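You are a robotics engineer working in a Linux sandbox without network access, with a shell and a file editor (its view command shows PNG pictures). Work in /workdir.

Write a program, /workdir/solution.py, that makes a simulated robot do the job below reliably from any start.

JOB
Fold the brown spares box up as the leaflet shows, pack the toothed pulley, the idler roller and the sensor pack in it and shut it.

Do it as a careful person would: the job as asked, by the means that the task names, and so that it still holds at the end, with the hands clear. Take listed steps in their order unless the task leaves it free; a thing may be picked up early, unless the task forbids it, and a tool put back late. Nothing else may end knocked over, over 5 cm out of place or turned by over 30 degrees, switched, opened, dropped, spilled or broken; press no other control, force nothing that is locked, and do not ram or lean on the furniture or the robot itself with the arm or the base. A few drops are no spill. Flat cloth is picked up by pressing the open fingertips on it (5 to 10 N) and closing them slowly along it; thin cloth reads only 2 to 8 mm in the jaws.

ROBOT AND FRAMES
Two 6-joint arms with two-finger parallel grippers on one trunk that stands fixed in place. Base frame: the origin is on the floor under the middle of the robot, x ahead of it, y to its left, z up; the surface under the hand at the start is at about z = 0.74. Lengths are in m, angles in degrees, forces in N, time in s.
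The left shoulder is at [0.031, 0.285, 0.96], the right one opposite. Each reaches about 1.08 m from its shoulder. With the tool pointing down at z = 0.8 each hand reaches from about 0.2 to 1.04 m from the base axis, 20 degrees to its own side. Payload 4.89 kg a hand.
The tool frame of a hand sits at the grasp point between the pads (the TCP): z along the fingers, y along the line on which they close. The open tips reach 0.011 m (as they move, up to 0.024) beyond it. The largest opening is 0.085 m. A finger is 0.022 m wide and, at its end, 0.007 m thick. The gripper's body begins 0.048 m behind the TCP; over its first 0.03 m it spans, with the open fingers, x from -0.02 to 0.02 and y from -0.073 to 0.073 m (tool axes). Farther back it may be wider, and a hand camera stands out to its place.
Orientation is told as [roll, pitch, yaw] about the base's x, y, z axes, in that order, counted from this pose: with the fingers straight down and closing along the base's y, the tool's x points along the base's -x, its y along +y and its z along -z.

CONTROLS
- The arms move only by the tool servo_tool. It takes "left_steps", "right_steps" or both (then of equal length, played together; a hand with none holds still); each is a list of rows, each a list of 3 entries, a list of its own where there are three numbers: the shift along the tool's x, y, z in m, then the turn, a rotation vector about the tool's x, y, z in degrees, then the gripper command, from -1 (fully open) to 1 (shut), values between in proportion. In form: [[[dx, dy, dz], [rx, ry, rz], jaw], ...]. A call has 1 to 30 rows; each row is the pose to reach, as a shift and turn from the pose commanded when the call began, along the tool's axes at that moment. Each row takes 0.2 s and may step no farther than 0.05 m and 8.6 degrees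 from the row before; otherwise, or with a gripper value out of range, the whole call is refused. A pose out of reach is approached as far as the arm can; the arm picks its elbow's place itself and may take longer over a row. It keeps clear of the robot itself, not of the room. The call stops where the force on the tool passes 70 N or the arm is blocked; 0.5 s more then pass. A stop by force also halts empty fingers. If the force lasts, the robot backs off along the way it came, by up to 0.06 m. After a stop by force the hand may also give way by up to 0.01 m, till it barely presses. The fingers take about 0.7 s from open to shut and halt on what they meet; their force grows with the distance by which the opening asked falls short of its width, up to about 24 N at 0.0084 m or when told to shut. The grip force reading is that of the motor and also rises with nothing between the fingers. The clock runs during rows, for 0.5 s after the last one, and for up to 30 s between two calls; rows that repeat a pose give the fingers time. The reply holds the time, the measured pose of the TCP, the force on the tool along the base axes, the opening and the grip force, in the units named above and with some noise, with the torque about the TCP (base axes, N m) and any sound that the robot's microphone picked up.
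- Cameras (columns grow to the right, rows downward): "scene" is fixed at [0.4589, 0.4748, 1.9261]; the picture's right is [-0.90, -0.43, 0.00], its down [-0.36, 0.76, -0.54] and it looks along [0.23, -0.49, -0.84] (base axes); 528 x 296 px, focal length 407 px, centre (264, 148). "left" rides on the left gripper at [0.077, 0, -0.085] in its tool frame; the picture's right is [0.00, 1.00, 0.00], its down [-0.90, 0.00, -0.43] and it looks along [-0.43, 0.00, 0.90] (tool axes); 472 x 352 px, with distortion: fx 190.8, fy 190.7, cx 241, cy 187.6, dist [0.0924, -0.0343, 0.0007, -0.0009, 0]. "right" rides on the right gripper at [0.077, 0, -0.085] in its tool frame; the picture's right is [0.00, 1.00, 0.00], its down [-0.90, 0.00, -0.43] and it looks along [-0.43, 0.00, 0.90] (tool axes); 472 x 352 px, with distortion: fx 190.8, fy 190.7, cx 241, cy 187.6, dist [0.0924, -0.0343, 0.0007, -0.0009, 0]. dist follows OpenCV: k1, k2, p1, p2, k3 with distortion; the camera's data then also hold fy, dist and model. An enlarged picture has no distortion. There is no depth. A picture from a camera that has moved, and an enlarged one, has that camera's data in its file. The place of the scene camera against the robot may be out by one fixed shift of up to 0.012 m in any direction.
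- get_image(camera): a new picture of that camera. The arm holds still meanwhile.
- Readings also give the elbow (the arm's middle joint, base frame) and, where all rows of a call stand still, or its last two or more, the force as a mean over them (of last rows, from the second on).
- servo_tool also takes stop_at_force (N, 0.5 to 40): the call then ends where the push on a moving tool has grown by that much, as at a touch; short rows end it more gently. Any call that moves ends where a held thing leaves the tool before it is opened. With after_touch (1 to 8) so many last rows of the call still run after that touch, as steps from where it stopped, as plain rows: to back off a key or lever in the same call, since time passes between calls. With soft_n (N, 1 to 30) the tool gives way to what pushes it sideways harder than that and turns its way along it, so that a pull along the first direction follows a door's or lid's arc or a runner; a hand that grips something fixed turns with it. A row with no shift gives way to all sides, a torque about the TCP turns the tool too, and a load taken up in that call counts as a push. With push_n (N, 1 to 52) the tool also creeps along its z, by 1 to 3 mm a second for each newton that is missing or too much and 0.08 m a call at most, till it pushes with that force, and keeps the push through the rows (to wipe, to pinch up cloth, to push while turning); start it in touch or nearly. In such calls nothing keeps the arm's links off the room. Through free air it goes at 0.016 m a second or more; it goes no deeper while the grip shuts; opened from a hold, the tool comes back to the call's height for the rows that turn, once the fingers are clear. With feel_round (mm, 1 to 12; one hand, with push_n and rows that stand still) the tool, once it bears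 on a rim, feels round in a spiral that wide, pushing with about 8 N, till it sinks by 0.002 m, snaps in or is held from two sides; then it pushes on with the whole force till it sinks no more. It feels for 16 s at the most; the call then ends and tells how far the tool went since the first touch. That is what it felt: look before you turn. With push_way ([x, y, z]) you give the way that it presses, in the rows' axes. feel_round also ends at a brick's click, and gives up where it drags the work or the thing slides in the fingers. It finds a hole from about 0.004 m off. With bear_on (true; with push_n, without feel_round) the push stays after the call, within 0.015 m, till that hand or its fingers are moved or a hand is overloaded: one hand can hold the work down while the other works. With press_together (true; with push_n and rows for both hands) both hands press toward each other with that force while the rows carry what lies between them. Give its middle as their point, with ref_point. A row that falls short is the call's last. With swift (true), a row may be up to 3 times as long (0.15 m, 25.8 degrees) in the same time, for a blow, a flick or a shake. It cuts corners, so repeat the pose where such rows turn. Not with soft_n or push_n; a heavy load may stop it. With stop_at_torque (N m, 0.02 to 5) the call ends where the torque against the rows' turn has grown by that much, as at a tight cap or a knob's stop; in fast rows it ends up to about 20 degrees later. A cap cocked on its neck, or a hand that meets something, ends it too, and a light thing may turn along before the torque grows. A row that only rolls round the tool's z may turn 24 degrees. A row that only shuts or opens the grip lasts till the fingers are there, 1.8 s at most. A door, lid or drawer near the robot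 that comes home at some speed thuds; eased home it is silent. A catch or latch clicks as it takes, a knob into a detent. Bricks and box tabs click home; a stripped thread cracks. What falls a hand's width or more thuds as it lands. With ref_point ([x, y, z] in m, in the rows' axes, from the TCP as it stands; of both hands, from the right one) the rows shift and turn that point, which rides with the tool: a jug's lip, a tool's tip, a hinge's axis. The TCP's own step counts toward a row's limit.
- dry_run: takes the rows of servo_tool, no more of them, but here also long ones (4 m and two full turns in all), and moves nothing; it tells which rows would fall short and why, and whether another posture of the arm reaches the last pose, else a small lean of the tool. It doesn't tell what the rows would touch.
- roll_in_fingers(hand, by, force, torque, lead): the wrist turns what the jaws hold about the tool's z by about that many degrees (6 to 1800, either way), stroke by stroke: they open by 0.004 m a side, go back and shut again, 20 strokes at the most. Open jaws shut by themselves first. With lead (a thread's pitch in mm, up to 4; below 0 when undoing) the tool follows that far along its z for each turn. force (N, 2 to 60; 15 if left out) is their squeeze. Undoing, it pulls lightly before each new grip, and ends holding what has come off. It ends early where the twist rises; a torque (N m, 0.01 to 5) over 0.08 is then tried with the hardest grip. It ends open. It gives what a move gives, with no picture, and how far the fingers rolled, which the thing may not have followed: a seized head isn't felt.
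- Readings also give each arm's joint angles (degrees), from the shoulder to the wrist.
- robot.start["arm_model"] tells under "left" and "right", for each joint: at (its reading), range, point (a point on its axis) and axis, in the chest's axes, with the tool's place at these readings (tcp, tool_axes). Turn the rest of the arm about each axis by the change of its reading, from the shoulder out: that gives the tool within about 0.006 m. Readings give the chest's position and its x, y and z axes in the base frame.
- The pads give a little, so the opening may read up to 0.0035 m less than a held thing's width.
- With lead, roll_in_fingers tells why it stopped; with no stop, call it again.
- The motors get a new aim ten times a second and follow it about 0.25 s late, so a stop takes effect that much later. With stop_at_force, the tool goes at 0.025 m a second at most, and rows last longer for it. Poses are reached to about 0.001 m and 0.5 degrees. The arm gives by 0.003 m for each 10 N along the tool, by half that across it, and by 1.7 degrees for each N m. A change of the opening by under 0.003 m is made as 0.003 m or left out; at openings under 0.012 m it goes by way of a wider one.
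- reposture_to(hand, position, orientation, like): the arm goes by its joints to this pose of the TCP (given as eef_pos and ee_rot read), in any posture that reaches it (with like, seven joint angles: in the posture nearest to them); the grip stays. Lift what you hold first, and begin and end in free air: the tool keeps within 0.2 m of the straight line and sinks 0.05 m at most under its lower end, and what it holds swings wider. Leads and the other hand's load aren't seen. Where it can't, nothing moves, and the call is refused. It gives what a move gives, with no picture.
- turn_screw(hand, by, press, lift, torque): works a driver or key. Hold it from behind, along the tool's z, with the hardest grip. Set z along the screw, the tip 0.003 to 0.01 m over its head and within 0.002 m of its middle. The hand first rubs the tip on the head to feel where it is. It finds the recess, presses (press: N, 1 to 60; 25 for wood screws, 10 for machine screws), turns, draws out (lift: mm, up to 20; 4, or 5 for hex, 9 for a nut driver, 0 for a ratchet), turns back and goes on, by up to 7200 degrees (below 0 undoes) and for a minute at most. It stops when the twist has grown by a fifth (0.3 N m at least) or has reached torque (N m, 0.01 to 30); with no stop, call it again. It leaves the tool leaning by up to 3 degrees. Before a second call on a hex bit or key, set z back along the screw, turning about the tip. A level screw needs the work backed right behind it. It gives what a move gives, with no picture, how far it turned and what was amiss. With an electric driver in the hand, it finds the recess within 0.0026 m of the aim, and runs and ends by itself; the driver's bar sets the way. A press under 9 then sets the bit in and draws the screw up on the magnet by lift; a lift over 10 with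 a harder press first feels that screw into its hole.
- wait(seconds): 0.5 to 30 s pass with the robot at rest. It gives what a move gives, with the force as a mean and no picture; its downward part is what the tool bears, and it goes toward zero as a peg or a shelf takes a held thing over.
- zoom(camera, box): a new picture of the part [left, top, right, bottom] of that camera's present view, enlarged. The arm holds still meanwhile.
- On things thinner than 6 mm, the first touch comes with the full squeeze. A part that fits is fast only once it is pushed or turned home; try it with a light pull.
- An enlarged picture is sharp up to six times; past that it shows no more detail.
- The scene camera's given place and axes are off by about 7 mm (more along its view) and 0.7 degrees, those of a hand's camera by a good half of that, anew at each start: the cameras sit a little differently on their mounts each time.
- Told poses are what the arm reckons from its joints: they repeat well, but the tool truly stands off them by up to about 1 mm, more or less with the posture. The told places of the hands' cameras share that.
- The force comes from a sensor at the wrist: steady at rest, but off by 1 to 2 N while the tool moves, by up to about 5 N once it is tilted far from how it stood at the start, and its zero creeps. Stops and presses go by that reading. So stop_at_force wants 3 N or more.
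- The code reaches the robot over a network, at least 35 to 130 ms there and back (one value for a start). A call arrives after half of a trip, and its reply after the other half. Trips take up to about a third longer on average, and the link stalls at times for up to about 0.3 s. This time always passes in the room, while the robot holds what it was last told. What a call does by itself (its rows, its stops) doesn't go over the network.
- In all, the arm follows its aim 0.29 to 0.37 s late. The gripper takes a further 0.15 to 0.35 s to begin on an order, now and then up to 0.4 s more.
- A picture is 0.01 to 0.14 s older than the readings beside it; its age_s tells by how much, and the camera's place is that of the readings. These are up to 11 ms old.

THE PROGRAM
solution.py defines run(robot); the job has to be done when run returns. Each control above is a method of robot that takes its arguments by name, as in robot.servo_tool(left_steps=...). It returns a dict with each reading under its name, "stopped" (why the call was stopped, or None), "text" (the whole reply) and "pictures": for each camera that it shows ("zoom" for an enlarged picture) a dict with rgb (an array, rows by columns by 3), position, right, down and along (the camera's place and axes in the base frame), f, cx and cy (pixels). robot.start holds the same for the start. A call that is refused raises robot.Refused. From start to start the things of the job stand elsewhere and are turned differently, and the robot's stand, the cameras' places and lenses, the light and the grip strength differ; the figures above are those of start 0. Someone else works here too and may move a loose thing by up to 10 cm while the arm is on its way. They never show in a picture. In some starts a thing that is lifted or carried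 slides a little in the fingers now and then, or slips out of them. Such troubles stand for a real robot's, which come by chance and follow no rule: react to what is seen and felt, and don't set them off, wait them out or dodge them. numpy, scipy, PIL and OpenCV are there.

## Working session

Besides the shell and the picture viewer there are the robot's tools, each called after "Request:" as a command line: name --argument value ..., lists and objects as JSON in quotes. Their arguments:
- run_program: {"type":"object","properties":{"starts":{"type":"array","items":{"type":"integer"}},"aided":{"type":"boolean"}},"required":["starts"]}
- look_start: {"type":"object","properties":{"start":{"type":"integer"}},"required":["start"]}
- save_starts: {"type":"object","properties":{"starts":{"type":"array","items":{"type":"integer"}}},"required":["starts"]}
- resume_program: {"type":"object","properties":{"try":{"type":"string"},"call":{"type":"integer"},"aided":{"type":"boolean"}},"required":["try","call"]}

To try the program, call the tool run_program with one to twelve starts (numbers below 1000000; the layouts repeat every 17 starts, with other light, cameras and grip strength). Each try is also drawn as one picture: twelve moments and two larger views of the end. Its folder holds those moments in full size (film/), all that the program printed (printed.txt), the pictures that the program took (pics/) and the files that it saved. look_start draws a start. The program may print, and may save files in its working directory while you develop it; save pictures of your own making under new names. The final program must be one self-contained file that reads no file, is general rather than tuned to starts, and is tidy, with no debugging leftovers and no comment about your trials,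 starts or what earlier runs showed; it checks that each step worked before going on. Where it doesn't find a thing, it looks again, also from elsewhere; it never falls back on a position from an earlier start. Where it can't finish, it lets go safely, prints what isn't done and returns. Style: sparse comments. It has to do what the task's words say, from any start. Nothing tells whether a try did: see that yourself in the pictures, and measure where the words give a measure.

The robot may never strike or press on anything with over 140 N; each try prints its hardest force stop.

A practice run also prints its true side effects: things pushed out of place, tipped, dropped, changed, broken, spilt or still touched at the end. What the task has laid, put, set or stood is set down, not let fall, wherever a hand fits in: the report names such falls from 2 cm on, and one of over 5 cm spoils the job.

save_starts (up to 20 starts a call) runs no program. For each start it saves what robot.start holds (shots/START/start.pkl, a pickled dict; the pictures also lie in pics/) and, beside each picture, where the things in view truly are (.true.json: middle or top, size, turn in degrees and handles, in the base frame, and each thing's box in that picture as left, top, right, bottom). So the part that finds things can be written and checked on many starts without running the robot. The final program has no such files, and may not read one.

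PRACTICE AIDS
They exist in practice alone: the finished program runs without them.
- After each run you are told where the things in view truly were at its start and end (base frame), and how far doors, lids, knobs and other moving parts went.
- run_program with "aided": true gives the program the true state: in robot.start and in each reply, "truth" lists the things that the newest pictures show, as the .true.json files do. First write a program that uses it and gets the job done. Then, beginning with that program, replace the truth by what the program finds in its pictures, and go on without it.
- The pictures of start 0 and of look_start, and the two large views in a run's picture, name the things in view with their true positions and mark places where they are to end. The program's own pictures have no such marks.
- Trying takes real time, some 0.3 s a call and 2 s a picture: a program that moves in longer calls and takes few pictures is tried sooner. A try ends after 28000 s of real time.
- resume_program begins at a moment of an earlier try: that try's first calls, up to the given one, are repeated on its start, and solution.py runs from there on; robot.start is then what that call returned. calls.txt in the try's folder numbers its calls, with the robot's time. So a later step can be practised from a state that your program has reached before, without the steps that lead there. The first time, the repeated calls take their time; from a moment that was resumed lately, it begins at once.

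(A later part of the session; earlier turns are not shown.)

Request:
run_program --starts '[170010,187012,204014,221015,238016,255002,272000,289004,306006,323008,340013,357007]'

```text
start 170010: the program ran to its end; ended at 1134 s after 704 calls; force stops 0; side effects: none; picture: runs/068_start170010/film.png
truly, at the start (base frame, m): brown spares box middle [0.709, -0.284, 0.741], turned -176.0 degrees; toothed pulley middle [0.567, 0.047, 0.75], turned -75.0 degrees; brown spares box inside top [0.71, -0.286, 0.743], turned -176.0 degrees; idler roller middle [0.689, 0.114, 0.75], turned 174.0 degrees; sensor pack middle [0.828, 0.018, 0.75], turned -1.0 degrees; brown spares box right side middle [0.592, -0.292, 0.741], turned to 0.0 degrees (shut 90.0, open 0.0); brown spares box right back ear middle [0.6, -0.405, 0.741], turned to 0.0 degrees (shut 90.0, open 0.0); brown spares box right front ear middle [0.584, -0.18, 0.741], turned to -0.0 degrees (shut 90.0, open 0.0); brown spares box right lid wing middle [0.618, -0.516, 0.741], turned to 0.0 degrees (shut 90.0, open 0.0); brown spares box back wall middle [0.717, -0.397, 0.741], turned to -0.0 degrees (shut 90.0, open 0.0); brown spares box front wall middle [0.702, -0.171, 0.741], turned to -0.0 degrees (shut 90.0, open 0.0); brown spares box lid middle [0.725, -0.505, 0.741], turned to 0.0 degrees (shut 90.0, open 0.0); brown spares box wall top middle [0.699, -0.141, 0.741], turned to -0.0 degrees (shut 90.0, open 0.0); brown spares box inner wall middle [0.697, -0.112, 0.741], turned to -0.0 degrees (shut 90.0, open 0.0); brown spares box left side middle [0.827, -0.276, 0.741], turned to 0.0 degrees (shut 90.0, open 0.0); brown spares box left back ear middle [0.835,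 -0.388, 0.741], turned to 0.0 degrees (shut 90.0, open 0.0)
truly, at the end (base frame, m): brown spares box middle [0.602, -0.147, 0.741], turned -180.0 degrees; toothed pulley middle [0.557, -0.137, 0.753], turned -75.0 degrees; brown spares box inside top [0.602, -0.149, 0.743], turned -180.0 degrees; idler roller middle [0.646, -0.137, 0.753], turned 164.0 degrees; sensor pack middle [0.601, -0.188, 0.753], turned 0.0 degrees; brown spares box back wall middle [0.602, -0.235, 0.768], turned to 87.5 degrees (shut 90.0, open 0.0); brown spares box right back ear middle [0.54, -0.231, 0.768], turned to 89.5 degrees (shut 90.0, open 0.0); brown spares box left back ear middle [0.665, -0.231, 0.768], turned to 89.5 degrees (shut 90.0, open 0.0); brown spares box wall top middle [0.602, -0.064, 0.794], turned to 93.9 degrees (shut 90.0, open 0.0); brown spares box front wall middle [0.602, -0.06, 0.768], turned to 89.5 degrees (shut 90.0, open 0.0); brown spares box inner wall middle [0.602, -0.068, 0.768], turned to 85.3 degrees (shut 90.0, open 0.0)
truly, parts that move: brown spares box right side turns from 90 (shut) to 0 (open) degrees: 0 at the start, -0.1 to 151.2 on the way, 89.7 at the end; brown spares box right back ear turns from 90 (shut) to 0 (open) degrees: 0 at the start, -45.8 to 156.9 on the way, 89.5 at the end; brown spares box right front ear turns from 90 (shut) to 0 (open) degrees: -0 at the start, -45.9 to 156.3 on the way, 89.6 at the end; brown spares box right lid wing turns from 90 (shut) to 0 (open) degrees: 0 at the start, 0 to 163.8 on the way, 96.2 at the end; brown spares box back wall turns from 90 (shut) to 0 (open) degrees: -0 at the start, -0.2 to 90.5 on the way, 87.5 at the end; brown spares box front wall turns from 90 (shut) to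 0 (open) degrees: -0 at the start, -0.1 to 90.5 on the way, 89.5 at the end; brown spares box lid turns from 90 (shut) to 0 (open) degrees: 0 at the start, -0.4 to 91.1 on the way, 91.1 at the end; brown spares box wall top turns from 90 (shut) to 0 (open) degrees: -0 at the start, -0.1 to 97 on the way, 93.9 at the end

start 187012: the program ran to its end; ended at 1116 s after 614 calls; force stops 0; side effects: none; picture: runs/068_start187012/film.png
truly, at the start (base frame, m): brown spares box middle [0.666, -0.204, 0.741], turned -158.0 degrees; toothed pulley middle [0.554, 0.139, 0.75], turned 20.0 degrees; brown spares box inside top [0.666, -0.206, 0.743], turned -158.0 degrees; idler roller middle [0.714, 0.118, 0.75], turned 163.0 degrees; sensor pack middle [0.733, 0.268, 0.75], turned 29.0 degrees; brown spares box back wall middle [0.708, -0.309, 0.741], turned to -0.0 degrees (shut 90.0, open 0.0); brown spares box right back ear middle [0.599, -0.353, 0.741], turned to 0.0 degrees (shut 90.0, open 0.0); brown spares box right side middle [0.556, -0.249, 0.741], turned to 0.0 degrees (shut 90.0, open 0.0); brown spares box lid middle [0.749, -0.409, 0.741], turned to 0.0 degrees (shut 90.0, open 0.0); brown spares box right lid wing middle [0.651, -0.453, 0.741], turned to 0.0 degrees (shut 90.0, open 0.0); brown spares box left back ear middle [0.817, -0.264, 0.741], turned to 0.0 degrees (shut 90.0, open 0.0); brown spares box left side middle [0.775, -0.16, 0.741], turned to 0.0 degrees (shut 90.0, open 0.0); brown spares box left lid wing middle [0.85, -0.372, 0.741], turned to 0.0 degrees (shut 90.0, open 0.0); brown spares box front wall middle [0.623, -0.099, 0.741], turned to -0.0 degrees (shut 90.0, open 0.0); brown spares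 box right front ear middle [0.514, -0.144, 0.741], turned to -0.0 degrees (shut 90.0, open 0.0); brown spares box lid flap middle [0.788, -0.505, 0.741], turned to 0.0 degrees (shut 90.0, open 0.0)
truly, at the end (base frame, m): brown spares box middle [0.601, -0.146, 0.741], turned -179.0 degrees; toothed pulley middle [0.558, -0.136, 0.753], turned 20.0 degrees; brown spares box inside top [0.601, -0.148, 0.743], turned -179.0 degrees; idler roller middle [0.647, -0.137, 0.753], turned 164.0 degrees; sensor pack middle [0.604, -0.188, 0.753], turned 1.0 degrees; brown spares box back wall middle [0.603, -0.234, 0.768], turned to 87.7 degrees (shut 90.0, open 0.0); brown spares box right back ear middle [0.54, -0.231, 0.768], turned to 89.5 degrees (shut 90.0, open 0.0); brown spares box left back ear middle [0.665, -0.229, 0.768], turned to 89.5 degrees (shut 90.0, open 0.0); brown spares box wall top middle [0.6, -0.063, 0.794], turned to 93.8 degrees (shut 90.0, open 0.0); brown spares box front wall middle [0.6, -0.059, 0.768], turned to 89.5 degrees (shut 90.0, open 0.0); brown spares box lid flap middle [0.6, -0.071, 0.771], turned to 87.0 degrees (shut 90.0, open 0.0)
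truly, parts that move: brown spares box back wall turns from 90 (shut) to 0 (open) degrees: -0 at the start, -0.2 to 90.5 on the way, 87.7 at the end; brown spares box right back ear turns from 90 (shut) to 0 (open) degrees: 0 at the start, -48.7 to 154.5 on the way, 89.5 at the end; brown spares box right side turns from 90 (shut) to 0 (open) degrees: 0 at the start, 0 to 151.9 on the way, 89.7 at the end; brown spares box lid turns from 90 (shut) to 0 (open) degrees: 0 at the start, -1 to 92.8 on the way, 92.8 at the end; brown spares box right lid wing turns from 90 (shut) to 0 (open) degrees: 0 at the start, 0 to 162.3 on the way, 95.4 at the end; brown spares box left back ear turns from 90 (shut) to 0 (open) degrees: 0 at the start, -27.9 to 154.2 on the way, 89.5 at the end; brown spares box left side turns from 90 (shut) to 0 (open) degrees: 0 at the start, 0 to 146.8 on the way, 89.6 at the end; brown spares box left lid wing turns from 90 (shut) to 0 (open) degrees: 0 at the start, 0 to 161.7 on the way, 95 at the end

start 204014: the program ran to its end; ended at 1091 s after 638 calls; force stops 0; side effects: none; picture: runs/068_start204014/film.png
truly, at the start (base frame, m): brown spares box middle [0.718, -0.161, 0.741], turned -172.0 degrees; toothed pulley middle [0.792, 0.236, 0.75], turned 114.0 degrees; brown spares box inside top [0.718, -0.163, 0.743], turned -172.0 degrees; idler roller middle [0.792, 0.08, 0.75], turned 80.0 degrees; sensor pack middle [0.978, 0.2, 0.75], turned 24.0 degrees; brown spares box right side middle [0.601, -0.177, 0.741], turned to 0.0 degrees (shut 90.0, open 0.0); brown spares box right back ear middle [0.616, -0.288, 0.741], turned to 0.0 degrees (shut 90.0, open 0.0); brown spares box inner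 wall middle [0.695, 0.01, 0.741], turned to -0.0 degrees (shut 90.0, open 0.0); brown spares box right front ear middle [0.586, -0.065, 0.741], turned to -0.0 degrees (shut 90.0, open 0.0); brown spares box back wall middle [0.733, -0.273, 0.741], turned to -0.0 degrees (shut 90.0, open 0.0); brown spares box wall top middle [0.699, -0.019, 0.741], turned to -0.0 degrees (shut 90.0, open 0.0); brown spares box front wall middle [0.703, -0.049, 0.741], turned to -0.0 degrees (shut 90.0, open 0.0); brown spares box right lid wing middle [0.641, -0.398, 0.741], turned to 0.0 degrees (shut 90.0, open 0.0); brown spares box left front ear middle [0.82, -0.034, 0.741], turned to -0.0 degrees (shut 90.0, open 0.0); brown spares box left side middle [0.835, -0.146, 0.741], turned to 0.0 degrees (shut 90.0, open 0.0); brown spares box lid middle [0.747, -0.381, 0.741], turned to 0.0 degrees (shut 90.0, open 0.0)
truly, at the end (base frame, m): brown spares box middle [0.653, -0.144, 0.741], turned 180.0 degrees; toothed pulley middle [0.61, -0.133, 0.753], turned 114.0 degrees; brown spares box inside top [0.653, -0.146, 0.743], turned 180.0 degrees; idler roller middle [0.699, -0.135, 0.753], turned 79.0 degrees; sensor pack middle [0.651, -0.186, 0.753], turned 0.0 degrees; brown spares box back wall middle [0.652, -0.232, 0.768], turned to 87.6 degrees (shut 90.0, open 0.0); brown spares box right back ear middle [0.59, -0.228, 0.768], turned to 89.5 degrees (shut 90.0, open 0.0); brown spares box left back ear middle [0.715, -0.228, 0.768], turned to 89.5 degrees (shut 90.0, open 0.0); brown spares box wall top middle [0.654, -0.061, 0.794], turned to 93.7 degrees (shut 90.0, open 0.0); brown spares box front wall middle [0.654, -0.058, 0.768], turned to 89.5 degrees (shut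 90.0, open 0.0); brown spares box inner wall middle [0.654, -0.065, 0.768], turned to 85.5 degrees (shut 90.0, open 0.0); brown spares box lid flap middle [0.654, -0.069, 0.773], turned to 87.4 degrees (shut 90.0, open 0.0)
truly, parts that move: brown spares box right side turns from 90 (shut) to 0 (open) degrees: 0 at the start, 0 to 152.2 on the way, 89.7 at the end; brown spares box right back ear turns from 90 (shut) to 0 (open) degrees: 0 at the start, -49.7 to 154.6 on the way, 89.5 at the end; brown spares box inner wall turns from 90 (shut) to 0 (open) degrees: -0 at the start, -0 to 108.8 on the way, 85.5 at the end; brown spares box right front ear turns from 90 (shut) to 0 (open) degrees: -0 at the start, -49.7 to 157.3 on the way, 89.6 at the end; brown spares box back wall turns from 90 (shut) to 0 (open) degrees: -0 at the start, -0.2 to 90.5 on the way, 87.6 at the end; brown spares box wall top turns from 90 (shut) to 0 (open) degrees: -0 at the start, -0.2 to 96.8 on the way, 93.7 at the end; brown spares box front wall turns from 90 (shut) to 0 (open) degrees: -0 at the start, -0.1 to 90.5 on the way, 89.5 at the end; brown spares box right lid wing turns from 90 (shut) to 0 (open) degrees: 0 at the start, 0 to 163.3 on the way, 95.7 at the end

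start 221015: the program ran to its end; ended at 1079 s after 634 calls; force stops 0; side effects: none; picture: runs/068_start221015/film.png
truly, at the start (base frame, m): brown spares box middle [0.74, -0.046, 0.741], turned -174.0 degrees; toothed pulley middle [0.667, 0.23, 0.75], turned -75.0 degrees; brown spares box inside top [0.74, -0.047, 0.743], turned -174.0 degrees; idler roller middle [0.576, 0.181, 0.75], turned -96.0 degrees; sensor pack middle [0.734, 0.313, 0.75], turned -44.0 degrees; brown spares box right back ear middle [0.634, -0.169, 0.741], turned to 0.0 degrees (shut 90.0, open 0.0); brown spares box right side middle [0.623, -0.057, 0.741], turned to 0.0 degrees (shut 90.0, open 0.0); brown spares box right lid wing middle [0.655, -0.28, 0.741], turned to 0.0 degrees (shut 90.0, open 0.0); brown spares box right front ear middle [0.612, 0.055, 0.741], turned to -0.0 degrees (shut 90.0, open 0.0); brown spares box back wall middle [0.751, -0.158, 0.741], turned to -0.0 degrees (shut 90.0, open 0.0); brown spares box lid middle [0.762, -0.266, 0.741], turned to 0.0 degrees (shut 90.0, open 0.0); brown spares box front wall middle [0.729, 0.067, 0.741], turned to -0.0 degrees (shut 90.0, open 0.0); brown spares box wall top middle [0.726, 0.097, 0.741], turned to -0.0 degrees (shut 90.0, open 0.0); brown spares box inner wall middle [0.723, 0.126, 0.741], turned to -0.0 degrees (shut 90.0, open 0.0); brown spares box lid flap middle [0.772, -0.369, 0.741], turned to 0.0 degrees (shut 90.0, open 0.0); brown spares box left back ear middle [0.869, -0.146, 0.741], turned to 0.0 degrees (shut 90.0, open 0.0)
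truly, at the end (base frame, m): brown spares box middle [0.551, -0.139, 0.741], turned -179.0 degrees; toothed pulley middle [0.509, -0.131, 0.753], turned -75.0 degrees; brown spares box inside top [0.551, -0.141, 0.743], turned -179.0 degrees; idler roller middle [0.595, -0.128, 0.753], turned -97.0 degrees; sensor pack middle [0.552, -0.181, 0.753], turned 1.0 degrees; brown spares box back wall middle [0.553, -0.227, 0.768], turned to 87.5 degrees (shut 90.0, open 0.0); brown spares box right back ear middle [0.491, -0.224, 0.768], turned to 89.5 degrees (shut 90.0, open 0.0); brown spares box wall top middle [0.549, -0.056, 0.794], turned to 93.7 degrees (shut 90.0, open 0.0); brown spares box left back ear middle [0.616, -0.221, 0.768], turned to 89.5 degrees (shut 90.0, open 0.0); brown spares box front wall middle [0.549, -0.052, 0.768], turned to 89.5 degrees (shut 90.0, open 0.0)
truly, parts that move: brown spares box right back ear turns from 90 (shut) to 0 (open) degrees: 0 at the start, -51.5 to 156.3 on the way, 89.5 at the end; brown spares box right side turns from 90 (shut) to 0 (open) degrees: 0 at the start, 0 to 152.7 on the way, 89.8 at the end; brown spares box right lid wing turns from 90 (shut) to 0 (open) degrees: 0 at the start, 0 to 163.3 on the way, 95.9 at the end; brown spares box right front ear turns from 90 (shut) to 0 (open) degrees: -0 at the start, -51.6 to 158.7 on the way, 89.6 at the end; brown spares box back wall turns from 90 (shut) to 0 (open) degrees: -0 at the start, -0.2 to 90.5 on the way, 87.5 at the end; brown spares box lid turns from 90 (shut) to 0 (open) degrees: 0 at the start, -0.4 to 91.2 on the way, 91.2 at the end; brown spares box front wall turns from 90 (shut) to 0 (open) degrees: -0 at the start, -0.1 to 90.5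 on the way, 89.5 at the end; brown spares box wall top turns from 90 (shut) to 0 (open) degrees: -0 at the start, -0.3 to 97 on the way, 93.7 at the end

start 238016: the program ran to its end; ended at 1171 s after 664 calls; force stops 0; side effects: none; picture: runs/068_start238016/film.png
truly, at the start (base frame, m): brown spares box middle [0.722, -0.175, 0.741], turned 174.0 degrees; toothed pulley middle [0.565, 0.09, 0.75], turned -47.0 degrees; brown spares box inside top [0.722, -0.177, 0.743], turned 174.0 degrees; idler roller middle [0.734, 0.142, 0.75], turned -60.0 degrees; sensor pack middle [0.651, 0.129, 0.75], turned -178.0 degrees; brown spares box lid middle [0.701, -0.396, 0.741], turned to 0.0 degrees (shut 90.0, open 0.0); brown spares box lid flap middle [0.691, -0.498, 0.741], turned to 0.0 degrees (shut 90.0, open 0.0); brown spares box right lid wing middle [0.593, -0.389, 0.741], turned to 0.0 degrees (shut 90.0, open 0.0); brown spares box left lid wing middle [0.808, -0.409, 0.741], turned to 0.0 degrees (shut 90.0, open 0.0); brown spares box back wall middle [0.711, -0.288, 0.741], turned to -0.0 degrees (shut 90.0, open 0.0); brown spares box right back ear middle [0.594, -0.276, 0.741], turned to 0.0 degrees (shut 90.0, open 0.0); brown spares box left back ear middle [0.829, -0.299, 0.741], turned to 0.0 degrees (shut 90.0, open 0.0); brown spares box right side middle [0.604, -0.164, 0.741], turned to 0.0 degrees (shut 90.0, open 0.0); brown spares box left side middle [0.84, -0.187, 0.741], turned to 0.0 degrees (shut 90.0, open 0.0); brown spares box inner wall middle [0.739, -0.004, 0.741], turned to -0.0 degrees (shut 90.0, open 0.0); leaflet middle [0.989, -0.175, 0.873], turned -85.0 degrees
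truly, at the end (base frame, m): brown spares box middle [0.555, -0.144, 0.741], turned -179.0 degrees; toothed pulley middle [0.511, -0.135, 0.753], turned -47.0 degrees; brown spares box inside top [0.555, -0.146, 0.743], turned -179.0 degrees; idler roller middle [0.6, -0.133, 0.753], turned -60.0 degrees; sensor pack middle [0.559, -0.187, 0.753], turned -179.0 degrees; brown spares box back wall middle [0.557, -0.232, 0.768], turned to 87.6 degrees (shut 90.0, open 0.0); brown spares box right back ear middle [0.494, -0.228, 0.768], turned to 89.5 degrees (shut 90.0, open 0.0); brown spares box wall top middle [0.554, -0.06, 0.794], turned to 93.9 degrees (shut 90.0, open 0.0); brown spares box left back ear middle [0.619, -0.226, 0.768], turned to 89.5 degrees (shut 90.0, open 0.0); brown spares box front wall middle [0.554, -0.057, 0.768], turned to 89.5 degrees (shut 90.0, open 0.0); brown spares box lid flap middle [0.554, -0.069, 0.773], turned to 87.5 degrees (shut 90.0, open 0.0)
truly, parts that move: brown spares box lid turns from 90 (shut) to 0 (open) degrees: 0 at the start, -0.4 to 92.2 on the way, 92.2 at the end; brown spares box lid flap turns from 90 (shut) to 0 (open) degrees: 0 at the start, 0 to 109.7 on the way, 87.5 at the end; brown spares box right lid wing turns from 90 (shut) to 0 (open) degrees: 0 at the start, 0 to 164.6 on the way, 96.8 at the end; brown spares box left lid wing turns from 90 (shut) to 0 (open) degrees: 0 at the start, 0 to 161.8 on the way, 95.2 at the end; brown spares box back wall turns from 90 (shut) to 0 (open) degrees: -0 at the start, -0.2 to 90.5 on the way, 87.6 at the end; brown spares box right back ear turns from 90 (shut) to 0 (open) degrees: 0 at the start, -49.7 to 152.9 on the way, 89.5 at the end; brown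 spares box left back ear turns from 90 (shut) to 0 (open) degrees: 0 at the start, -28.6 to 153.4 on the way, 89.5 at the end; brown spares box right side turns from 90 (shut) to 0 (open) degrees: 0 at the start, 0 to 152.2 on the way, 89.7 at the end

start 255002: the program ran to its end; ended at 1048 s after 616 calls; force stops 1, the hardest at 70 N; side effects: none; picture: runs/068_start255002/film.png
truly, at the start (base frame, m): brown spares box middle [0.596, -0.085, 0.741], turned 166.0 degrees; toothed pulley middle [0.705, 0.247, 0.75], turned 14.0 degrees; brown spares box inside top [0.595, -0.087, 0.743], turned 166.0 degrees; idler roller middle [0.585, 0.245, 0.75], turned 175.0 degrees; sensor pack middle [0.844, 0.145, 0.75], turned 96.0 degrees; brown spares box back wall middle [0.568, -0.195, 0.741], turned to -0.0 degrees (shut 90.0, open 0.0); brown spares box right back ear middle [0.454, -0.166, 0.741], turned to 0.0 degrees (shut 90.0, open 0.0); brown spares box right side middle [0.481, -0.056, 0.741], turned to -0.0 degrees (shut 90.0, open 0.0); brown spares box lid middle [0.542, -0.3, 0.741], turned to 0.0 degrees (shut 90.0, open 0.0); brown spares box left back ear middle [0.683, -0.223, 0.741], turned to 0.0 degrees (shut 90.0, open 0.0); brown spares box right lid wing middle [0.437, -0.277, 0.741], turned to 0.0 degrees (shut 90.0, open 0.0); brown spares box left side middle [0.711, -0.114, 0.741], turned to 0.0 degrees (shut 90.0, open 0.0); brown spares box front wall middle [0.623, 0.025, 0.741], turned to -0.0 degrees (shut 90.0, open 0.0); brown spares box right front ear middle [0.508, 0.053, 0.741], turned to -0.0 degrees (shut 90.0, open 0.0); brown spares box left lid wing middle [0.646, -0.329, 0.741],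 turned to 0.0 degrees (shut 90.0, open 0.0); brown spares box wall top middle [0.63, 0.054, 0.741], turned to -0.0 degrees (shut 90.0, open 0.0)
truly, at the end (base frame, m): brown spares box middle [0.559, -0.141, 0.741], turned 180.0 degrees; toothed pulley middle [0.516, -0.129, 0.753], turned 15.0 degrees; brown spares box inside top [0.559, -0.142, 0.743], turned 180.0 degrees; idler roller middle [0.603, -0.13, 0.753], turned 168.0 degrees; sensor pack middle [0.561, -0.182, 0.753], turned 180.0 degrees; brown spares box back wall middle [0.559, -0.228, 0.768], turned to 87.6 degrees (shut 90.0, open 0.0); brown spares box right back ear middle [0.496, -0.224, 0.768], turned to 89.5 degrees (shut 90.0, open 0.0); brown spares box wall top middle [0.559, -0.057, 0.794], turned to 93.7 degrees (shut 90.0, open 0.0); brown spares box left back ear middle [0.621, -0.224, 0.768], turned to 89.5 degrees (shut 90.0, open 0.0); brown spares box front wall middle [0.559, -0.054, 0.768], turned to 89.5 degrees (shut 90.0, open 0.0)
truly, parts that move: brown spares box back wall turns from 90 (shut) to 0 (open) degrees: -0 at the start, -0.2 to 90.5 on the way, 87.6 at the end; brown spares box right back ear turns from 90 (shut) to 0 (open) degrees: 0 at the start, -51.3 to 155.2 on the way, 89.5 at the end; brown spares box right side turns from 90 (shut) to 0 (open) degrees: -0 at the start, -0.1 to 152.7 on the way, 89.8 at the end; brown spares box lid turns from 90 (shut) to 0 (open) degrees: 0 at the start, -1.1 to 91.8 on the way, 91.8 at the end; brown spares box left back ear turns from 90 (shut) to 0 (open) degrees: 0 at the start, -29.6 to 155.1 on the way, 89.5 at the end; brown spares box right lid wing turns from 90 (shut) to 0 (open) degrees: 0 at the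 start, 0 to 163 on the way, 95.8 at the end; brown spares box left side turns from 90 (shut) to 0 (open) degrees: 0 at the start, 0 to 147.3 on the way, 89.6 at the end; brown spares box front wall turns from 90 (shut) to 0 (open) degrees: -0 at the start, -0.2 to 90.5 on the way, 89.5 at the end

start 272000: the program ran to its end; ended at 1206 s after 681 calls; force stops 0; side effects: none; picture: runs/068_start272000/film.png
truly, at the start (base frame, m): brown spares box middle [0.748, -0.249, 0.741], turned 161.0 degrees; toothed pulley middle [0.946, 0.058, 0.75], turned -74.0 degrees; brown spares box inside top [0.748, -0.251, 0.743], turned 161.0 degrees; idler roller middle [0.764, 0.154, 0.75], turned 24.0 degrees; sensor pack middle [0.67, 0.048, 0.75], turned -47.0 degrees; brown spares box right back ear middle [0.6, -0.316, 0.741], turned to 0.0 degrees (shut 90.0, open 0.0); brown spares box right side middle [0.637, -0.21, 0.741], turned to 0.0 degrees (shut 90.0, open 0.0); brown spares box right lid wing middle [0.572, -0.425, 0.741], turned to 0.0 degrees (shut 90.0, open 0.0); brown spares box right front ear middle [0.675, -0.104, 0.741], turned to -0.0 degrees (shut 90.0, open 0.0); brown spares box back wall middle [0.711, -0.356, 0.741], turned to -0.0 degrees (shut 90.0, open 0.0); brown spares box inner wall middle [0.806, -0.087, 0.741], turned to -0.0 degrees (shut 90.0, open 0.0); brown spares box lid middle [0.675, -0.458, 0.741], turned to 0.0 degrees (shut 90.0, open 0.0); brown spares box wall top middle [0.796, -0.114, 0.741], turned to -0.0 degrees (shut 90.0, open 0.0); brown spares box front wall middle [0.786, -0.142, 0.741], turned to -0.0 degrees (shut 90.0, open 0.0)
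truly, at the end (base frame, m): brown spares box middle [0.652, -0.146, 0.741], turned -180.0 degrees; toothed pulley middle [0.61, -0.137, 0.753], turned -75.0 degrees; brown spares box inside top [0.652, -0.148, 0.743], turned -180.0 degrees; idler roller middle [0.697, -0.136, 0.753], turned 24.0 degrees; sensor pack middle [0.653, -0.189, 0.753], turned 0.0 degrees; brown spares box back wall middle [0.652, -0.234, 0.768], turned to 87.6 degrees (shut 90.0, open 0.0); brown spares box right back ear middle [0.59, -0.23, 0.768], turned to 89.5 degrees (shut 90.0, open 0.0); brown spares box left back ear middle [0.714, -0.23, 0.768], turned to 89.5 degrees (shut 90.0, open 0.0); brown spares box wall top middle [0.652, -0.063, 0.794], turned to 93.6 degrees (shut 90.0, open 0.0); brown spares box front wall middle [0.652, -0.059, 0.768], turned to 89.5 degrees (shut 90.0, open 0.0)
truly, parts that move: brown spares box right back ear turns from 90 (shut) to 0 (open) degrees: 0 at the start, -38 to 157.2 on the way, 89.5 at the end; brown spares box right side turns from 90 (shut) to 0 (open) degrees: 0 at the start, 0 to 149.2 on the way, 89.6 at the end; brown spares box right lid wing turns from 90 (shut) to 0 (open) degrees: 0 at the start, 0 to 160.7 on the way, 94.5 at the end; brown spares box right front ear turns from 90 (shut) to 0 (open) degrees: -0 at the start, -38 to 157.7 on the way, 89.6 at the end; brown spares box back wall turns from 90 (shut) to 0 (open) degrees: -0 at the start, -0.2 to 90.5 on the way, 87.6 at the end; brown spares box inner wall turns from 90 (shut) to 0 (open) degrees: -0 at the start, -0 to 109.5 on the way, 85.6 at the end; brown spares box lid turns from 90 (shut) to 0 (open) degrees: 0 at the start, -0.4 to 91.6 on the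 way, 91.6 at the end; brown spares box wall top turns from 90 (shut) to 0 (open) degrees: -0 at the start, -0.2 to 97.5 on the way, 93.6 at the end

start 289004: the program ran to its end; ended at 1058 s after 596 calls; force stops 0; side effects: none; picture: runs/068_start289004/film.png
truly, at the start (base frame, m): brown spares box middle [0.568, -0.119, 0.741], turned 177.0 degrees; toothed pulley middle [0.621, 0.197, 0.75], turned 137.0 degrees; brown spares box inside top [0.567, -0.121, 0.743], turned 177.0 degrees; idler roller middle [0.721, 0.259, 0.75], turned -81.0 degrees; sensor pack middle [0.526, 0.259, 0.75], turned 82.0 degrees; brown spares box back wall middle [0.562, -0.232, 0.741], turned to -0.0 degrees (shut 90.0, open 0.0); brown spares box left side middle [0.686, -0.125, 0.741], turned to 0.0 degrees (shut 90.0, open 0.0); brown spares box left back ear middle [0.68, -0.238, 0.741], turned to 0.0 degrees (shut 90.0, open 0.0); brown spares box right side middle [0.45, -0.113, 0.741], turned to -0.0 degrees (shut 90.0, open 0.0); brown spares box front wall middle [0.573, -0.006, 0.741], turned to -0.0 degrees (shut 90.0, open 0.0); brown spares box right back ear middle [0.444, -0.226, 0.741], turned to 0.0 degrees (shut 90.0, open 0.0); brown spares box left front ear middle [0.691, -0.013, 0.741], turned to -0.0 degrees (shut 90.0, open 0.0); brown spares box wall top middle [0.575, 0.024, 0.741], turned to -0.0 degrees (shut 90.0, open 0.0); brown spares box lid middle [0.556, -0.34, 0.741], turned to 0.0 degrees (shut 90.0, open 0.0); brown spares box left lid wing middle [0.664, -0.349, 0.741], turned to 0.0 degrees (shut 90.0, open 0.0); brown spares box right front ear middle [0.455, -0.001, 0.741], turned to -0.0 degrees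 (shut 90.0, open 0.0)
truly, at the end (base frame, m): brown spares box middle [0.547, -0.139, 0.741], turned 179.0 degrees; toothed pulley middle [0.503, -0.129, 0.753], turned 136.0 degrees; brown spares box inside top [0.547, -0.141, 0.743], turned 179.0 degrees; idler roller middle [0.591, -0.129, 0.753], turned -82.0 degrees; sensor pack middle [0.546, -0.18, 0.753], turned -1.0 degrees; brown spares box back wall middle [0.546, -0.227, 0.768], turned to 87.6 degrees (shut 90.0, open 0.0); brown spares box wall top middle [0.548, -0.055, 0.794], turned to 93.7 degrees (shut 90.0, open 0.0); brown spares box right back ear middle [0.484, -0.221, 0.768], turned to 89.5 degrees (shut 90.0, open 0.0); brown spares box left back ear middle [0.608, -0.223, 0.768], turned to 89.5 degrees (shut 90.0, open 0.0); brown spares box front wall middle [0.548, -0.052, 0.768], turned to 89.5 degrees (shut 90.0, open 0.0)
truly, parts that move: brown spares box back wall turns from 90 (shut) to 0 (open) degrees: -0 at the start, -0.2 to 90.5 on the way, 87.6 at the end; brown spares box left side turns from 90 (shut) to 0 (open) degrees: 0 at the start, 0 to 146.1 on the way, 89.6 at the end; brown spares box left back ear turns from 90 (shut) to 0 (open) degrees: 0 at the start, -27.3 to 154.3 on the way, 89.5 at the end; brown spares box right side turns from 90 (shut) to 0 (open) degrees: -0 at the start, -0 to 152.7 on the way, 89.9 at the end; brown spares box front wall turns from 90 (shut) to 0 (open) degrees: -0 at the start, -0.1 to 90.5 on the way, 89.5 at the end; brown spares box right back ear turns from 90 (shut) to 0 (open) degrees: 0 at the start, -51.5 to 152.9 on the way, 89.5 at the end; brown spares box left front ear turns from 90 (shut) to 0 (open) degrees: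 -0 at the start, -27.3 to 154.9 on the way, 89.6 at the end; brown spares box wall top turns from 90 (shut) to 0 (open) degrees: -0 at the start, -0.2 to 97.9 on the way, 93.7 at the end

start 306006: the program ran to its end; ended at 1147 s after 658 calls; force stops 0; side effects: none; picture: runs/068_start306006/film.png
truly, at the start (base frame, m): brown spares box middle [0.742, -0.192, 0.741], turned 161.0 degrees; toothed pulley middle [0.813, 0.15, 0.75], turned 76.0 degrees; brown spares box inside top [0.742, -0.193, 0.743], turned 161.0 degrees; idler roller middle [0.636, 0.096, 0.75], turned -26.0 degrees; sensor pack middle [0.882, 0.056, 0.75], turned -110.0 degrees; brown spares box back wall middle [0.705, -0.299, 0.741], turned to -0.0 degrees (shut 90.0, open 0.0); brown spares box right back ear middle [0.594, -0.26, 0.741], turned to 0.0 degrees (shut 90.0, open 0.0); brown spares box lid middle [0.67, -0.401, 0.741], turned to 0.0 degrees (shut 90.0, open 0.0); brown spares box right lid wing middle [0.567, -0.369, 0.741], turned to 0.0 degrees (shut 90.0, open 0.0); brown spares box right side middle [0.63, -0.153, 0.741], turned to 0.0 degrees (shut 90.0, open 0.0); brown spares box left back ear middle [0.817, -0.337, 0.741], turned to 0.0 degrees (shut 90.0, open 0.0); brown spares box right front ear middle [0.667, -0.047, 0.741], turned to -0.0 degrees (shut 90.0, open 0.0); brown spares box left lid wing middle [0.77, -0.439, 0.741], turned to 0.0 degrees (shut 90.0, open 0.0); brown spares box left side middle [0.854, -0.23, 0.741], turned to 0.0 degrees (shut 90.0, open 0.0); brown spares box lid flap middle [0.636, -0.499, 0.741], turned to 0.0 degrees (shut 90.0, open 0.0); brown spares box front wall middle [0.779, -0.085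, 0.741], turned to -0.0 degrees (shut 90.0, open 0.0)
truly, at the end (base frame, m): brown spares box middle [0.655, -0.143, 0.741], turned 180.0 degrees; toothed pulley middle [0.613, -0.134, 0.753], turned 76.0 degrees; brown spares box inside top [0.655, -0.145, 0.743], turned 180.0 degrees; idler roller middle [0.701, -0.134, 0.753], turned -27.0 degrees; sensor pack middle [0.657, -0.187, 0.753], turned -180.0 degrees; brown spares box back wall middle [0.655, -0.231, 0.768], turned to 87.6 degrees (shut 90.0, open 0.0); brown spares box right back ear middle [0.593, -0.227, 0.768], turned to 89.5 degrees (shut 90.0, open 0.0); brown spares box wall top middle [0.656, -0.06, 0.794], turned to 93.5 degrees (shut 90.0, open 0.0); brown spares box left back ear middle [0.718, -0.227, 0.768], turned to 89.5 degrees (shut 90.0, open 0.0); brown spares box front wall middle [0.656, -0.056, 0.768], turned to 89.5 degrees (shut 90.0, open 0.0)
truly, parts that move: brown spares box back wall turns from 90 (shut) to 0 (open) degrees: -0 at the start, -0.2 to 90.5 on the way, 87.6 at the end; brown spares box right back ear turns from 90 (shut) to 0 (open) degrees: 0 at the start, -52.1 to 156.9 on the way, 89.5 at the end; brown spares box lid turns from 90 (shut) to 0 (open) degrees: 0 at the start, -0.4 to 92.3 on the way, 92.3 at the end; brown spares box right lid wing turns from 90 (shut) to 0 (open) degrees: 0 at the start, 0 to 162.5 on the way, 95.9 at the end; brown spares box right side turns from 90 (shut) to 0 (open) degrees: 0 at the start, 0 to 152.9 on the way, 89.9 at the end; brown spares box left back ear turns from 90 (shut) to 0 (open) degrees: 0 at the start, -27.9 to 154.9 on the way, 89.5 at the end; brown spares box right front ear turns from 90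 (shut) to 0 (open) degrees: -0 at the start, -52.2 to 158.3 on the way, 89.6 at the end; brown spares box left lid wing turns from 90 (shut) to 0 (open) degrees: 0 at the start, 0 to 161.6 on the way, 95.4 at the end

start 323008: the program ran to its end; ended at 1125 s after 637 calls; force stops 0; side effects: none; picture: runs/068_start323008/film.png
truly, at the start (base frame, m): brown spares box middle [0.766, -0.095, 0.741], turned 172.0 degrees; toothed pulley middle [0.721, 0.228, 0.75], turned -111.0 degrees; brown spares box inside top [0.766, -0.097, 0.743], turned 172.0 degrees; idler roller middle [1.003, 0.289, 0.75], turned 66.0 degrees; sensor pack middle [0.89, 0.188, 0.75], turned 37.0 degrees; brown spares box right back ear middle [0.634, -0.191, 0.741], turned to 0.0 degrees (shut 90.0, open 0.0); brown spares box right lid wing middle [0.629, -0.303, 0.741], turned to 0.0 degrees (shut 90.0, open 0.0); brown spares box right side middle [0.649, -0.079, 0.741], turned to 0.0 degrees (shut 90.0, open 0.0); brown spares box inner wall middle [0.79, 0.076, 0.741], turned to -0.0 degrees (shut 90.0, open 0.0); brown spares box right front ear middle [0.665, 0.032, 0.741], turned to -0.0 degrees (shut 90.0, open 0.0); brown spares box back wall middle [0.751, -0.207, 0.741], turned to -0.0 degrees (shut 90.0, open 0.0); brown spares box lid middle [0.736, -0.314, 0.741], turned to 0.0 degrees (shut 90.0, open 0.0); brown spares box wall top middle [0.786, 0.047, 0.741], turned to -0.0 degrees (shut 90.0, open 0.0); brown spares box lid flap middle [0.722, -0.417, 0.741], turned to 0.0 degrees (shut 90.0, open 0.0); brown spares box front wall middle [0.782, 0.017, 0.741], turned to -0.0 degrees (shut 90.0, open 0.0)
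truly, at the end (base frame, m): brown spares box middle [0.706, -0.084, 0.741], turned 180.0 degrees; toothed pulley middle [0.663, -0.075, 0.753], turned -111.0 degrees; brown spares box inside top [0.706, -0.086, 0.743], turned 180.0 degrees; idler roller middle [0.751, -0.075, 0.753], turned 67.0 degrees; sensor pack middle [0.705, -0.127, 0.753], turned 0.0 degrees; brown spares box wall top middle [0.706, -0.001, 0.794], turned to 93.8 degrees (shut 90.0, open 0.0); brown spares box front wall middle [0.706, 0.003, 0.768], turned to 89.5 degrees (shut 90.0, open 0.0); brown spares box inner wall middle [0.706, -0.005, 0.768], turned to 85.4 degrees (shut 90.0, open 0.0); brown spares box lid middle [0.706, -0.091, 0.795], turned to 91.8 degrees (shut 90.0, open 0.0)
truly, parts that move: brown spares box right back ear turns from 90 (shut) to 0 (open) degrees: 0 at the start, -44.4 to 155.1 on the way, 89.5 at the end; brown spares box right lid wing turns from 90 (shut) to 0 (open) degrees: 0 at the start, 0 to 163.5 on the way, 96 at the end; brown spares box right side turns from 90 (shut) to 0 (open) degrees: 0 at the start, 0 to 150.8 on the way, 89.7 at the end; brown spares box inner wall turns from 90 (shut) to 0 (open) degrees: -0 at the start, -0 to 109.4 on the way, 85.4 at the end; brown spares box right front ear turns from 90 (shut) to 0 (open) degrees: -0 at the start, -44.5 to 156.8 on the way, 89.6 at the end; brown spares box back wall turns from 90 (shut) to 0 (open) degrees: -0 at the start, -0.2 to 90.5 on the way, 87.6 at the end; brown spares box lid turns from 90 (shut) to 0 (open) degrees: 0 at the start, -0.4 to 91.8 on the way, 91.8 at the end; brown spares box wall top turns from 90 (shut) to 0 (open) degrees: -0 at the start, -0.3 to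 96.8 on the way, 93.8 at the end

start 340013: the program ran to its end; ended at 1238 s after 715 calls; force stops 0; side effects: none; picture: runs/068_start340013/film.png
truly, at the start (base frame, m): brown spares box middle [0.825, -0.2, 0.741], turned 139.0 degrees; toothed pulley middle [0.872, 0.079, 0.75], turned 154.0 degrees; brown spares box inside top [0.824, -0.202, 0.743], turned 139.0 degrees; idler roller middle [0.759, 0.173, 0.75], turned 23.0 degrees; sensor pack middle [0.71, -0.012, 0.75], turned -33.0 degrees; brown spares box lid middle [0.68, -0.367, 0.741], turned to 0.0 degrees (shut 90.0, open 0.0); brown spares box left lid wing middle [0.759, -0.441, 0.741], turned to 0.0 degrees (shut 90.0, open 0.0); brown spares box lid flap middle [0.612, -0.446, 0.741], turned to 0.0 degrees (shut 90.0, open 0.0); brown spares box back wall middle [0.75, -0.286, 0.741], turned to -0.0 degrees (shut 90.0, open 0.0); brown spares box right lid wing middle [0.596, -0.3, 0.741], turned to 0.0 degrees (shut 90.0, open 0.0); brown spares box left back ear middle [0.84, -0.363, 0.741], turned to 0.0 degrees (shut 90.0, open 0.0); brown spares box right back ear middle [0.662, -0.208, 0.741], turned to 0.0 degrees (shut 90.0, open 0.0); brown spares box left side middle [0.914, -0.278, 0.741], turned to -0.0 degrees (shut 90.0, open 0.0); brown spares box right side middle [0.735, -0.123, 0.741], turned to 0.0 degrees (shut 90.0, open 0.0); brown spares box right front ear middle [0.809, -0.038, 0.741], turned to -0.0 degrees (shut 90.0, open 0.0)
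truly, at the end (base frame, m): brown spares box middle [0.701, -0.098, 0.741], turned 180.0 degrees; toothed pulley middle [0.657, -0.086, 0.753], turned 154.0 degrees; brown spares box inside top [0.701, -0.099, 0.743], turned 180.0 degrees; idler roller middle [0.748, -0.087, 0.753], turned 19.0 degrees; sensor pack middle [0.701, -0.139, 0.753], turned -1.0 degrees; brown spares box wall top middle [0.702, -0.014, 0.794], turned to 93.4 degrees (shut 90.0, open 0.0); brown spares box front wall middle [0.702, -0.011, 0.768], turned to 89.5 degrees (shut 90.0, open 0.0); brown spares box inner wall middle [0.702, -0.018, 0.768], turned to 85.9 degrees (shut 90.0, open 0.0); brown spares box back wall middle [0.701, -0.185, 0.768], turned to 87.5 degrees (shut 90.0, open 0.0)
truly, parts that move: brown spares box lid turns from 90 (shut) to 0 (open) degrees: 0 at the start, -0.5 to 90.8 on the way, 90.8 at the end; brown spares box left lid wing turns from 90 (shut) to 0 (open) degrees: 0 at the start, 0 to 160.6 on the way, 94.3 at the end; brown spares box lid flap turns from 90 (shut) to 0 (open) degrees: 0 at the start, 0 to 111.4 on the way, 88.6 at the end; brown spares box back wall turns from 90 (shut) to 0 (open) degrees: -0 at the start, -0.2 to 90.5 on the way, 87.5 at the end; brown spares box right lid wing turns from 90 (shut) to 0 (open) degrees: 0 at the start, 0 to 162.8 on the way, 95.5 at the end; brown spares box left back ear turns from 90 (shut) to 0 (open) degrees: 0 at the start, -27.9 to 154.1 on the way, 89.5 at the end; brown spares box right back ear turns from 90 (shut) to 0 (open) degrees: 0 at the start, -47.2 to 155.7 on the way, 89.5 at the end; brown spares box left side turns from 90 (shut) to 0 (open) degrees: -0 at the start,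 -0 to 146.7 on the way, 89.6 at the end

start 357007: the program ran to its end; ended at 1131 s after 636 calls; force stops 0; side effects: none; picture: runs/068_start357007/film.png
truly, at the start (base frame, m): brown spares box middle [0.655, -0.147, 0.741], turned 164.0 degrees; toothed pulley middle [0.481, 0.172, 0.75], turned 66.0 degrees; brown spares box inside top [0.654, -0.149, 0.743], turned 164.0 degrees; idler roller middle [0.545, 0.094, 0.75], turned -34.0 degrees; sensor pack middle [0.583, 0.212, 0.75], turned 153.0 degrees; brown spares box back wall middle [0.623, -0.256, 0.741], turned to -0.0 degrees (shut 90.0, open 0.0); brown spares box right back ear middle [0.51, -0.222, 0.741], turned to 0.0 degrees (shut 90.0, open 0.0); brown spares box lid middle [0.593, -0.36, 0.741], turned to 0.0 degrees (shut 90.0, open 0.0); brown spares box left back ear middle [0.736, -0.288, 0.741], turned to 0.0 degrees (shut 90.0, open 0.0); brown spares box right lid wing middle [0.488, -0.333, 0.741], turned to 0.0 degrees (shut 90.0, open 0.0); brown spares box right side middle [0.541, -0.114, 0.741], turned to 0.0 degrees (shut 90.0, open 0.0); brown spares box left lid wing middle [0.695, -0.393, 0.741], turned to 0.0 degrees (shut 90.0, open 0.0); brown spares box left side middle [0.768, -0.18, 0.741], turned to 0.0 degrees (shut 90.0, open 0.0); brown spares box lid flap middle [0.564, -0.459, 0.741], turned to 0.0 degrees (shut 90.0, open 0.0); brown spares box right front ear middle [0.573, -0.006, 0.741], turned to -0.0 degrees (shut 90.0, open 0.0); brown spares box front wall middle [0.686, -0.038, 0.741], turned to -0.0 degrees (shut 90.0, open 0.0)
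truly, at the end (base frame, m): brown spares box middle [0.507, -0.142, 0.741], turned 180.0 degrees; toothed pulley middle [0.463, -0.131, 0.753], turned 65.0 degrees; brown spares box inside top [0.507, -0.143, 0.743], turned 180.0 degrees; idler roller middle [0.552, -0.131, 0.753], turned -33.0 degrees; sensor pack middle [0.509, -0.185, 0.753], turned -180.0 degrees; brown spares box back wall middle [0.507, -0.229, 0.768], turned to 87.6 degrees (shut 90.0, open 0.0); brown spares box right back ear middle [0.445, -0.225, 0.768], turned to 89.6 degrees (shut 90.0, open 0.0); brown spares box wall top middle [0.507, -0.058, 0.794], turned to 93.7 degrees (shut 90.0, open 0.0); brown spares box left back ear middle [0.569, -0.225, 0.768], turned to 89.5 degrees (shut 90.0, open 0.0); brown spares box front wall middle [0.507, -0.055, 0.768], turned to 89.5 degrees (shut 90.0, open 0.0)
truly, parts that move: brown spares box back wall turns from 90 (shut) to 0 (open) degrees: -0 at the start, -0.2 to 90.5 on the way, 87.6 at the end; brown spares box right back ear turns from 90 (shut) to 0 (open) degrees: 0 at the start, -46.2 to 159.1 on the way, 89.6 at the end; brown spares box lid turns from 90 (shut) to 0 (open) degrees: 0 at the start, -0.4 to 91.4 on the way, 91.4 at the end; brown spares box left back ear turns from 90 (shut) to 0 (open) degrees: 0 at the start, -38.7 to 152.8 on the way, 89.5 at the end; brown spares box right lid wing turns from 90 (shut) to 0 (open) degrees: 0 at the start, 0 to 161.5 on the way, 95.2 at the end; brown spares box right side turns from 90 (shut) to 0 (open) degrees: 0 at the start, 0 to 151.3 on the way, 89.7 at the end; brown spares box left lid wing turns from 90 (shut) to 0 (open) degrees: 0 at the start, 0 to 162.8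 on the way, 96.1 at the end; brown spares box left side turns from 90 (shut) to 0 (open) degrees: 0 at the start, 0 to 149.5 on the way, 89.6 at the end
```

```bash
cd /workdir && for d in runs/068_*; do echo "$(basename $d): printed $(wc -c < $d/printed.txt) bytes"; done; paste <(sed -n 22,48p runs/068_start255002/calls.txt) <(sed -n 22,48p runs/064_start20402/calls.txt); for d in runs/0[4-6]*_start2 runs/0[4-6]*_start36 runs/0[4-6]*_start19; do [ -f $d/log.txt ] && { echo $d; grep -E 'drag:|EXC' $d/log.txt | sed 's/stops so far.*//' | cut -c1-200 | head -12; }; done
```

```text
068_start170010: printed 0 bytes
068_start187012: printed 0 bytes
068_start204014: printed 0 bytes
068_start221015: printed 0 bytes
068_start238016: printed 0 bytes
068_start255002: printed 0 bytes
068_start272000: printed 0 bytes
068_start289004: printed 0 bytes
068_start306006: printed 0 bytes
068_start323008: printed 0 bytes
068_start340013: printed 0 bytes
068_start357007: printed 0 bytes
22 30.0 s servo_tool	22 30.9 s servo_tool
23 31.1 s wait	23 32.0 s wait
24 31.2 s get_image	24 32.1 s get_image
25 35.6 s servo_tool	25 36.7 s servo_tool
26 36.7 s wait	26 37.8 s wait
27 36.8 s get_image	27 37.9 s get_image
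28 39.1 s servo_tool	28 40.2 s servo_tool
29 41.1 s servo_tool	29 41.7 s servo_tool
30 42.2 s wait	30 42.8 s wait
31 46.9 s servo_tool	31 47.5 s servo_tool
32 48.0 s wait	32 48.6 s wait
33 52.7 s servo_tool	33 53.3 s servo_tool
34 53.5 s servo_tool	34 54.2 s servo_tool
35 56.8 s servo_tool	35 57.9 s servo_tool
36 58.4 s servo_tool	36 59.5 s servo_tool
37 59.5 s wait	37 60.6 s wait
38 60.7 s servo_tool	38 61.9 s servo_tool
39 62.6 s servo_tool	39 63.7 s servo_tool
40 63.6 s wait	40 64.8 s wait
41 64.9 s servo_tool	41 66.1 s servo_tool
42 66.5 s servo_tool	42 67.9 s servo_tool
43 68.2 s servo_tool	43 69.6 s servo_tool
44 71.2 s servo_tool	44 72.7 s servo_tool
45 72.3 s wait	45 73.8 s wait
46 72.3 s get_image	46 73.8 s get_image
47 73.4 s wait	47 74.9 s wait
48 73.5 s get_image	48 75.0 s get_image
runs/054_start2
#31 43s drag:736<bring_to_station:989 R[  43.7 -324.8   22.6] F[0.2 0.1 0.2] g0   
#32 45s drag:736<bring_to_station:989 L[-54.9 169.6  22.4] F[0.2 0.1 0.2] g0   
#34 49s drag:739<bring_to_station:989 L[-54.6 169.6   3. ] F[-0.1 -0.1  1.4] g0  STOP stopped in row 15 (left hand): the force on the tool changed 
#36 54s drag:739<bring_to_station:989 R[  43.8 -324.9    3. ] F[-0.2  0.1  0.9] g0  STOP stopped in row 16 (right hand): the force on the tool change 
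#37 55s drag:743<bring_to_station:989 L[-54.7 169.6   2.6] F[-4.2  0.8 18.5] g0 R[  43.9 -324.9    2.6] F[-0.6  0.7 18.9] g0   
#38 60s drag:744<bring_to_station:989 L[-112.5   81.8    2.4] F[-2.   7.4 18. ] g0 R[ 101.7 -374.2    2.7] F[-3.   7.1 19.1] g0 box[ -9.1 -62.3]   
#39 61s drag:746<bring_to_station:989 L[-113.6   79.7    4.6] F[0.  0.6 0. ] g0 R[ 100.5 -377.2    4.9] F[-0.1  0.2 -0.1] g0 box[ -8.6 -64.3]   
#40 62s drag:746<bring_to_station:989 L[-113.8   79.5   16.6] F[ 0.1 -0.2 -0.4] g0 R[ 100.6 -377.1   16.5] F[-0.2  0.5 -0.3] g0   
#41 63s drag:746<bring_to_station:989 L[-113.8   79.7   94.8] F[ 0.1 -0.2 -0.4] g0 R[ 100.7 -376.9   94.5] F[-0.  -0.3 -0.6] g0   
#46 69s drag:736<bring_to_station:989 R[   2.2 -324.4   21.8] F[0.2 0.3 0.2] g0 box[ 1.6 -0.7]   
#47 71s drag:736<bring_to_station:989 L[-17.  170.3  22. ] F[ 0.3 -0.2  0.7] g0   
#49 76s drag:739<bring_to_station:989 L[-16.8 170.1   2.8] F[0.1 0.  0.9] g0  STOP stopped in row 16 (left hand): the force on the tool changed 
runs/055_start2
== pack the toothed pulley -> EXC TypeError("can't multiply sequence by non-int of type 'numpy.bool'")
runs/056_start2
== shut the lid -> EXC Blocked('a wing met the side')
== shut the lid -> EXC Blocked('a wing met the side')
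== shut the lid -> EXC Blocked('a wing met the side')
== shut the lid -> EXC Blocked('a wing met the side')
== shut the lid -> EXC Blocked('a wing met the side')
== shut the lid -> EXC Blocked('a wing met the side')
runs/057_start2
== pack the toothed pulley -> EXC Blocked('a pose is out of reach')
== pack the toothed pulley -> EXC Blocked('a pose is out of reach')
== pack the idler roller -> EXC Blocked('a pose is out of reach')
== pack the idler roller -> EXC Blocked('a pose is out of reach')
== pack the idler roller -> EXC Blocked('a pose is out of reach')
== pack the idler roller -> EXC Blocked('a pose is out of reach')
== pack the idler roller -> EXC Blocked('a pose is out of reach')
== pack the idler roller -> EXC Blocked('a pose is out of reach')
== pack the idler roller -> EXC Blocked('a pose is out of reach')
== pack the sensor pack -> EXC Blocked('a pose is out of reach')
== pack the sensor pack -> EXC Blocked('a pose is out of reach')
== pack the sensor pack -> EXC Blocked('a pose is out of reach')
runs/059_start2
== pack the idler roller -> EXC Failed('not found: idler roller')
runs/060_start2
== pack the idler roller -> EXC Failed('not found: idler roller')
runs/061_start2
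runs/062_start2
== shut the lid -> EXC Blocked('injected')
runs/058_start36
#28 42s drag:747<bring_to_station:1015 R[  40.9 -324.4   29.8] F[0.9 0.5 0.9] g0   
#29 44s drag:747<bring_to_station:1015 L[-29.8 170.3  29.8] F[-0.  -0.3  0.3] g0   
#31 50s drag:750<bring_to_station:1015 L[-29.4 170.5   3.2] F[ 0.  -0.1  1.7] g0  STOP stopped in row 20 (left hand): the force on the tool changed 
#33 56s drag:750<bring_to_station:1015 R[  40.3 -325.1    2.8] F[1.2 0.7 1.3] g0  STOP stopped in row 21 (right hand): the force on the tool change 
#34 57s drag:754<bring_to_station:1015 L[-29.4 170.6   2.8] F[-1.   2.8 17.3] g0 R[  40.5 -325.1    2.3] F[-8.1  0.9 21.6] g0   
#35 62s drag:755<bring_to_station:1015 L[-89.5  87.2   2.8] F[-1.5  6.6 17.6] g0 R[  99.8 -375.2    2.4] F[-0.5  7.7 19. ] g0 box[ -8.1 -62.3]   
#36 63s drag:757<bring_to_station:1015 L[-90.2  84.5   5.3] F[-0.4 -0.3  0.2] g0 R[  99.5 -377.6    4.1] F[0.2 0.  0.6] g0 box[ -8.6 -64.5]   
#37 64s drag:757<bring_to_station:1015 L[-90.2  84.9  17.3] F[-0.4 -0.4 -0.4] g0 R[  99.  -377.7   16.6] F[ 0.4  0.3 -0.5] g0   
#38 65s drag:757<bring_to_station:1015 L[-89.9  84.9  95.4] F[-0.3 -0.4  0. ] g0 R[  99.5 -377.8   94.4] F[0.1 0.5 0. ] g0   
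#46 78s drag:747<bring_to_station:1015 R[   0.1 -325.1   29.8] F[ 0.1 -0.3  0.3] g0 box[-0.4 -0.9]   
#47 80s drag:747<bring_to_station:1015 L[-20.2 169.7  29.7] F[-0.1 -0.   0.9] g0   
#49 86s drag:750<bring_to_station:1015 L[-19.9 169.7   3.1] F[-0.4 -0.1  1.4] g0  STOP stopped in row 21 (left hand): the force on the tool changed 
```

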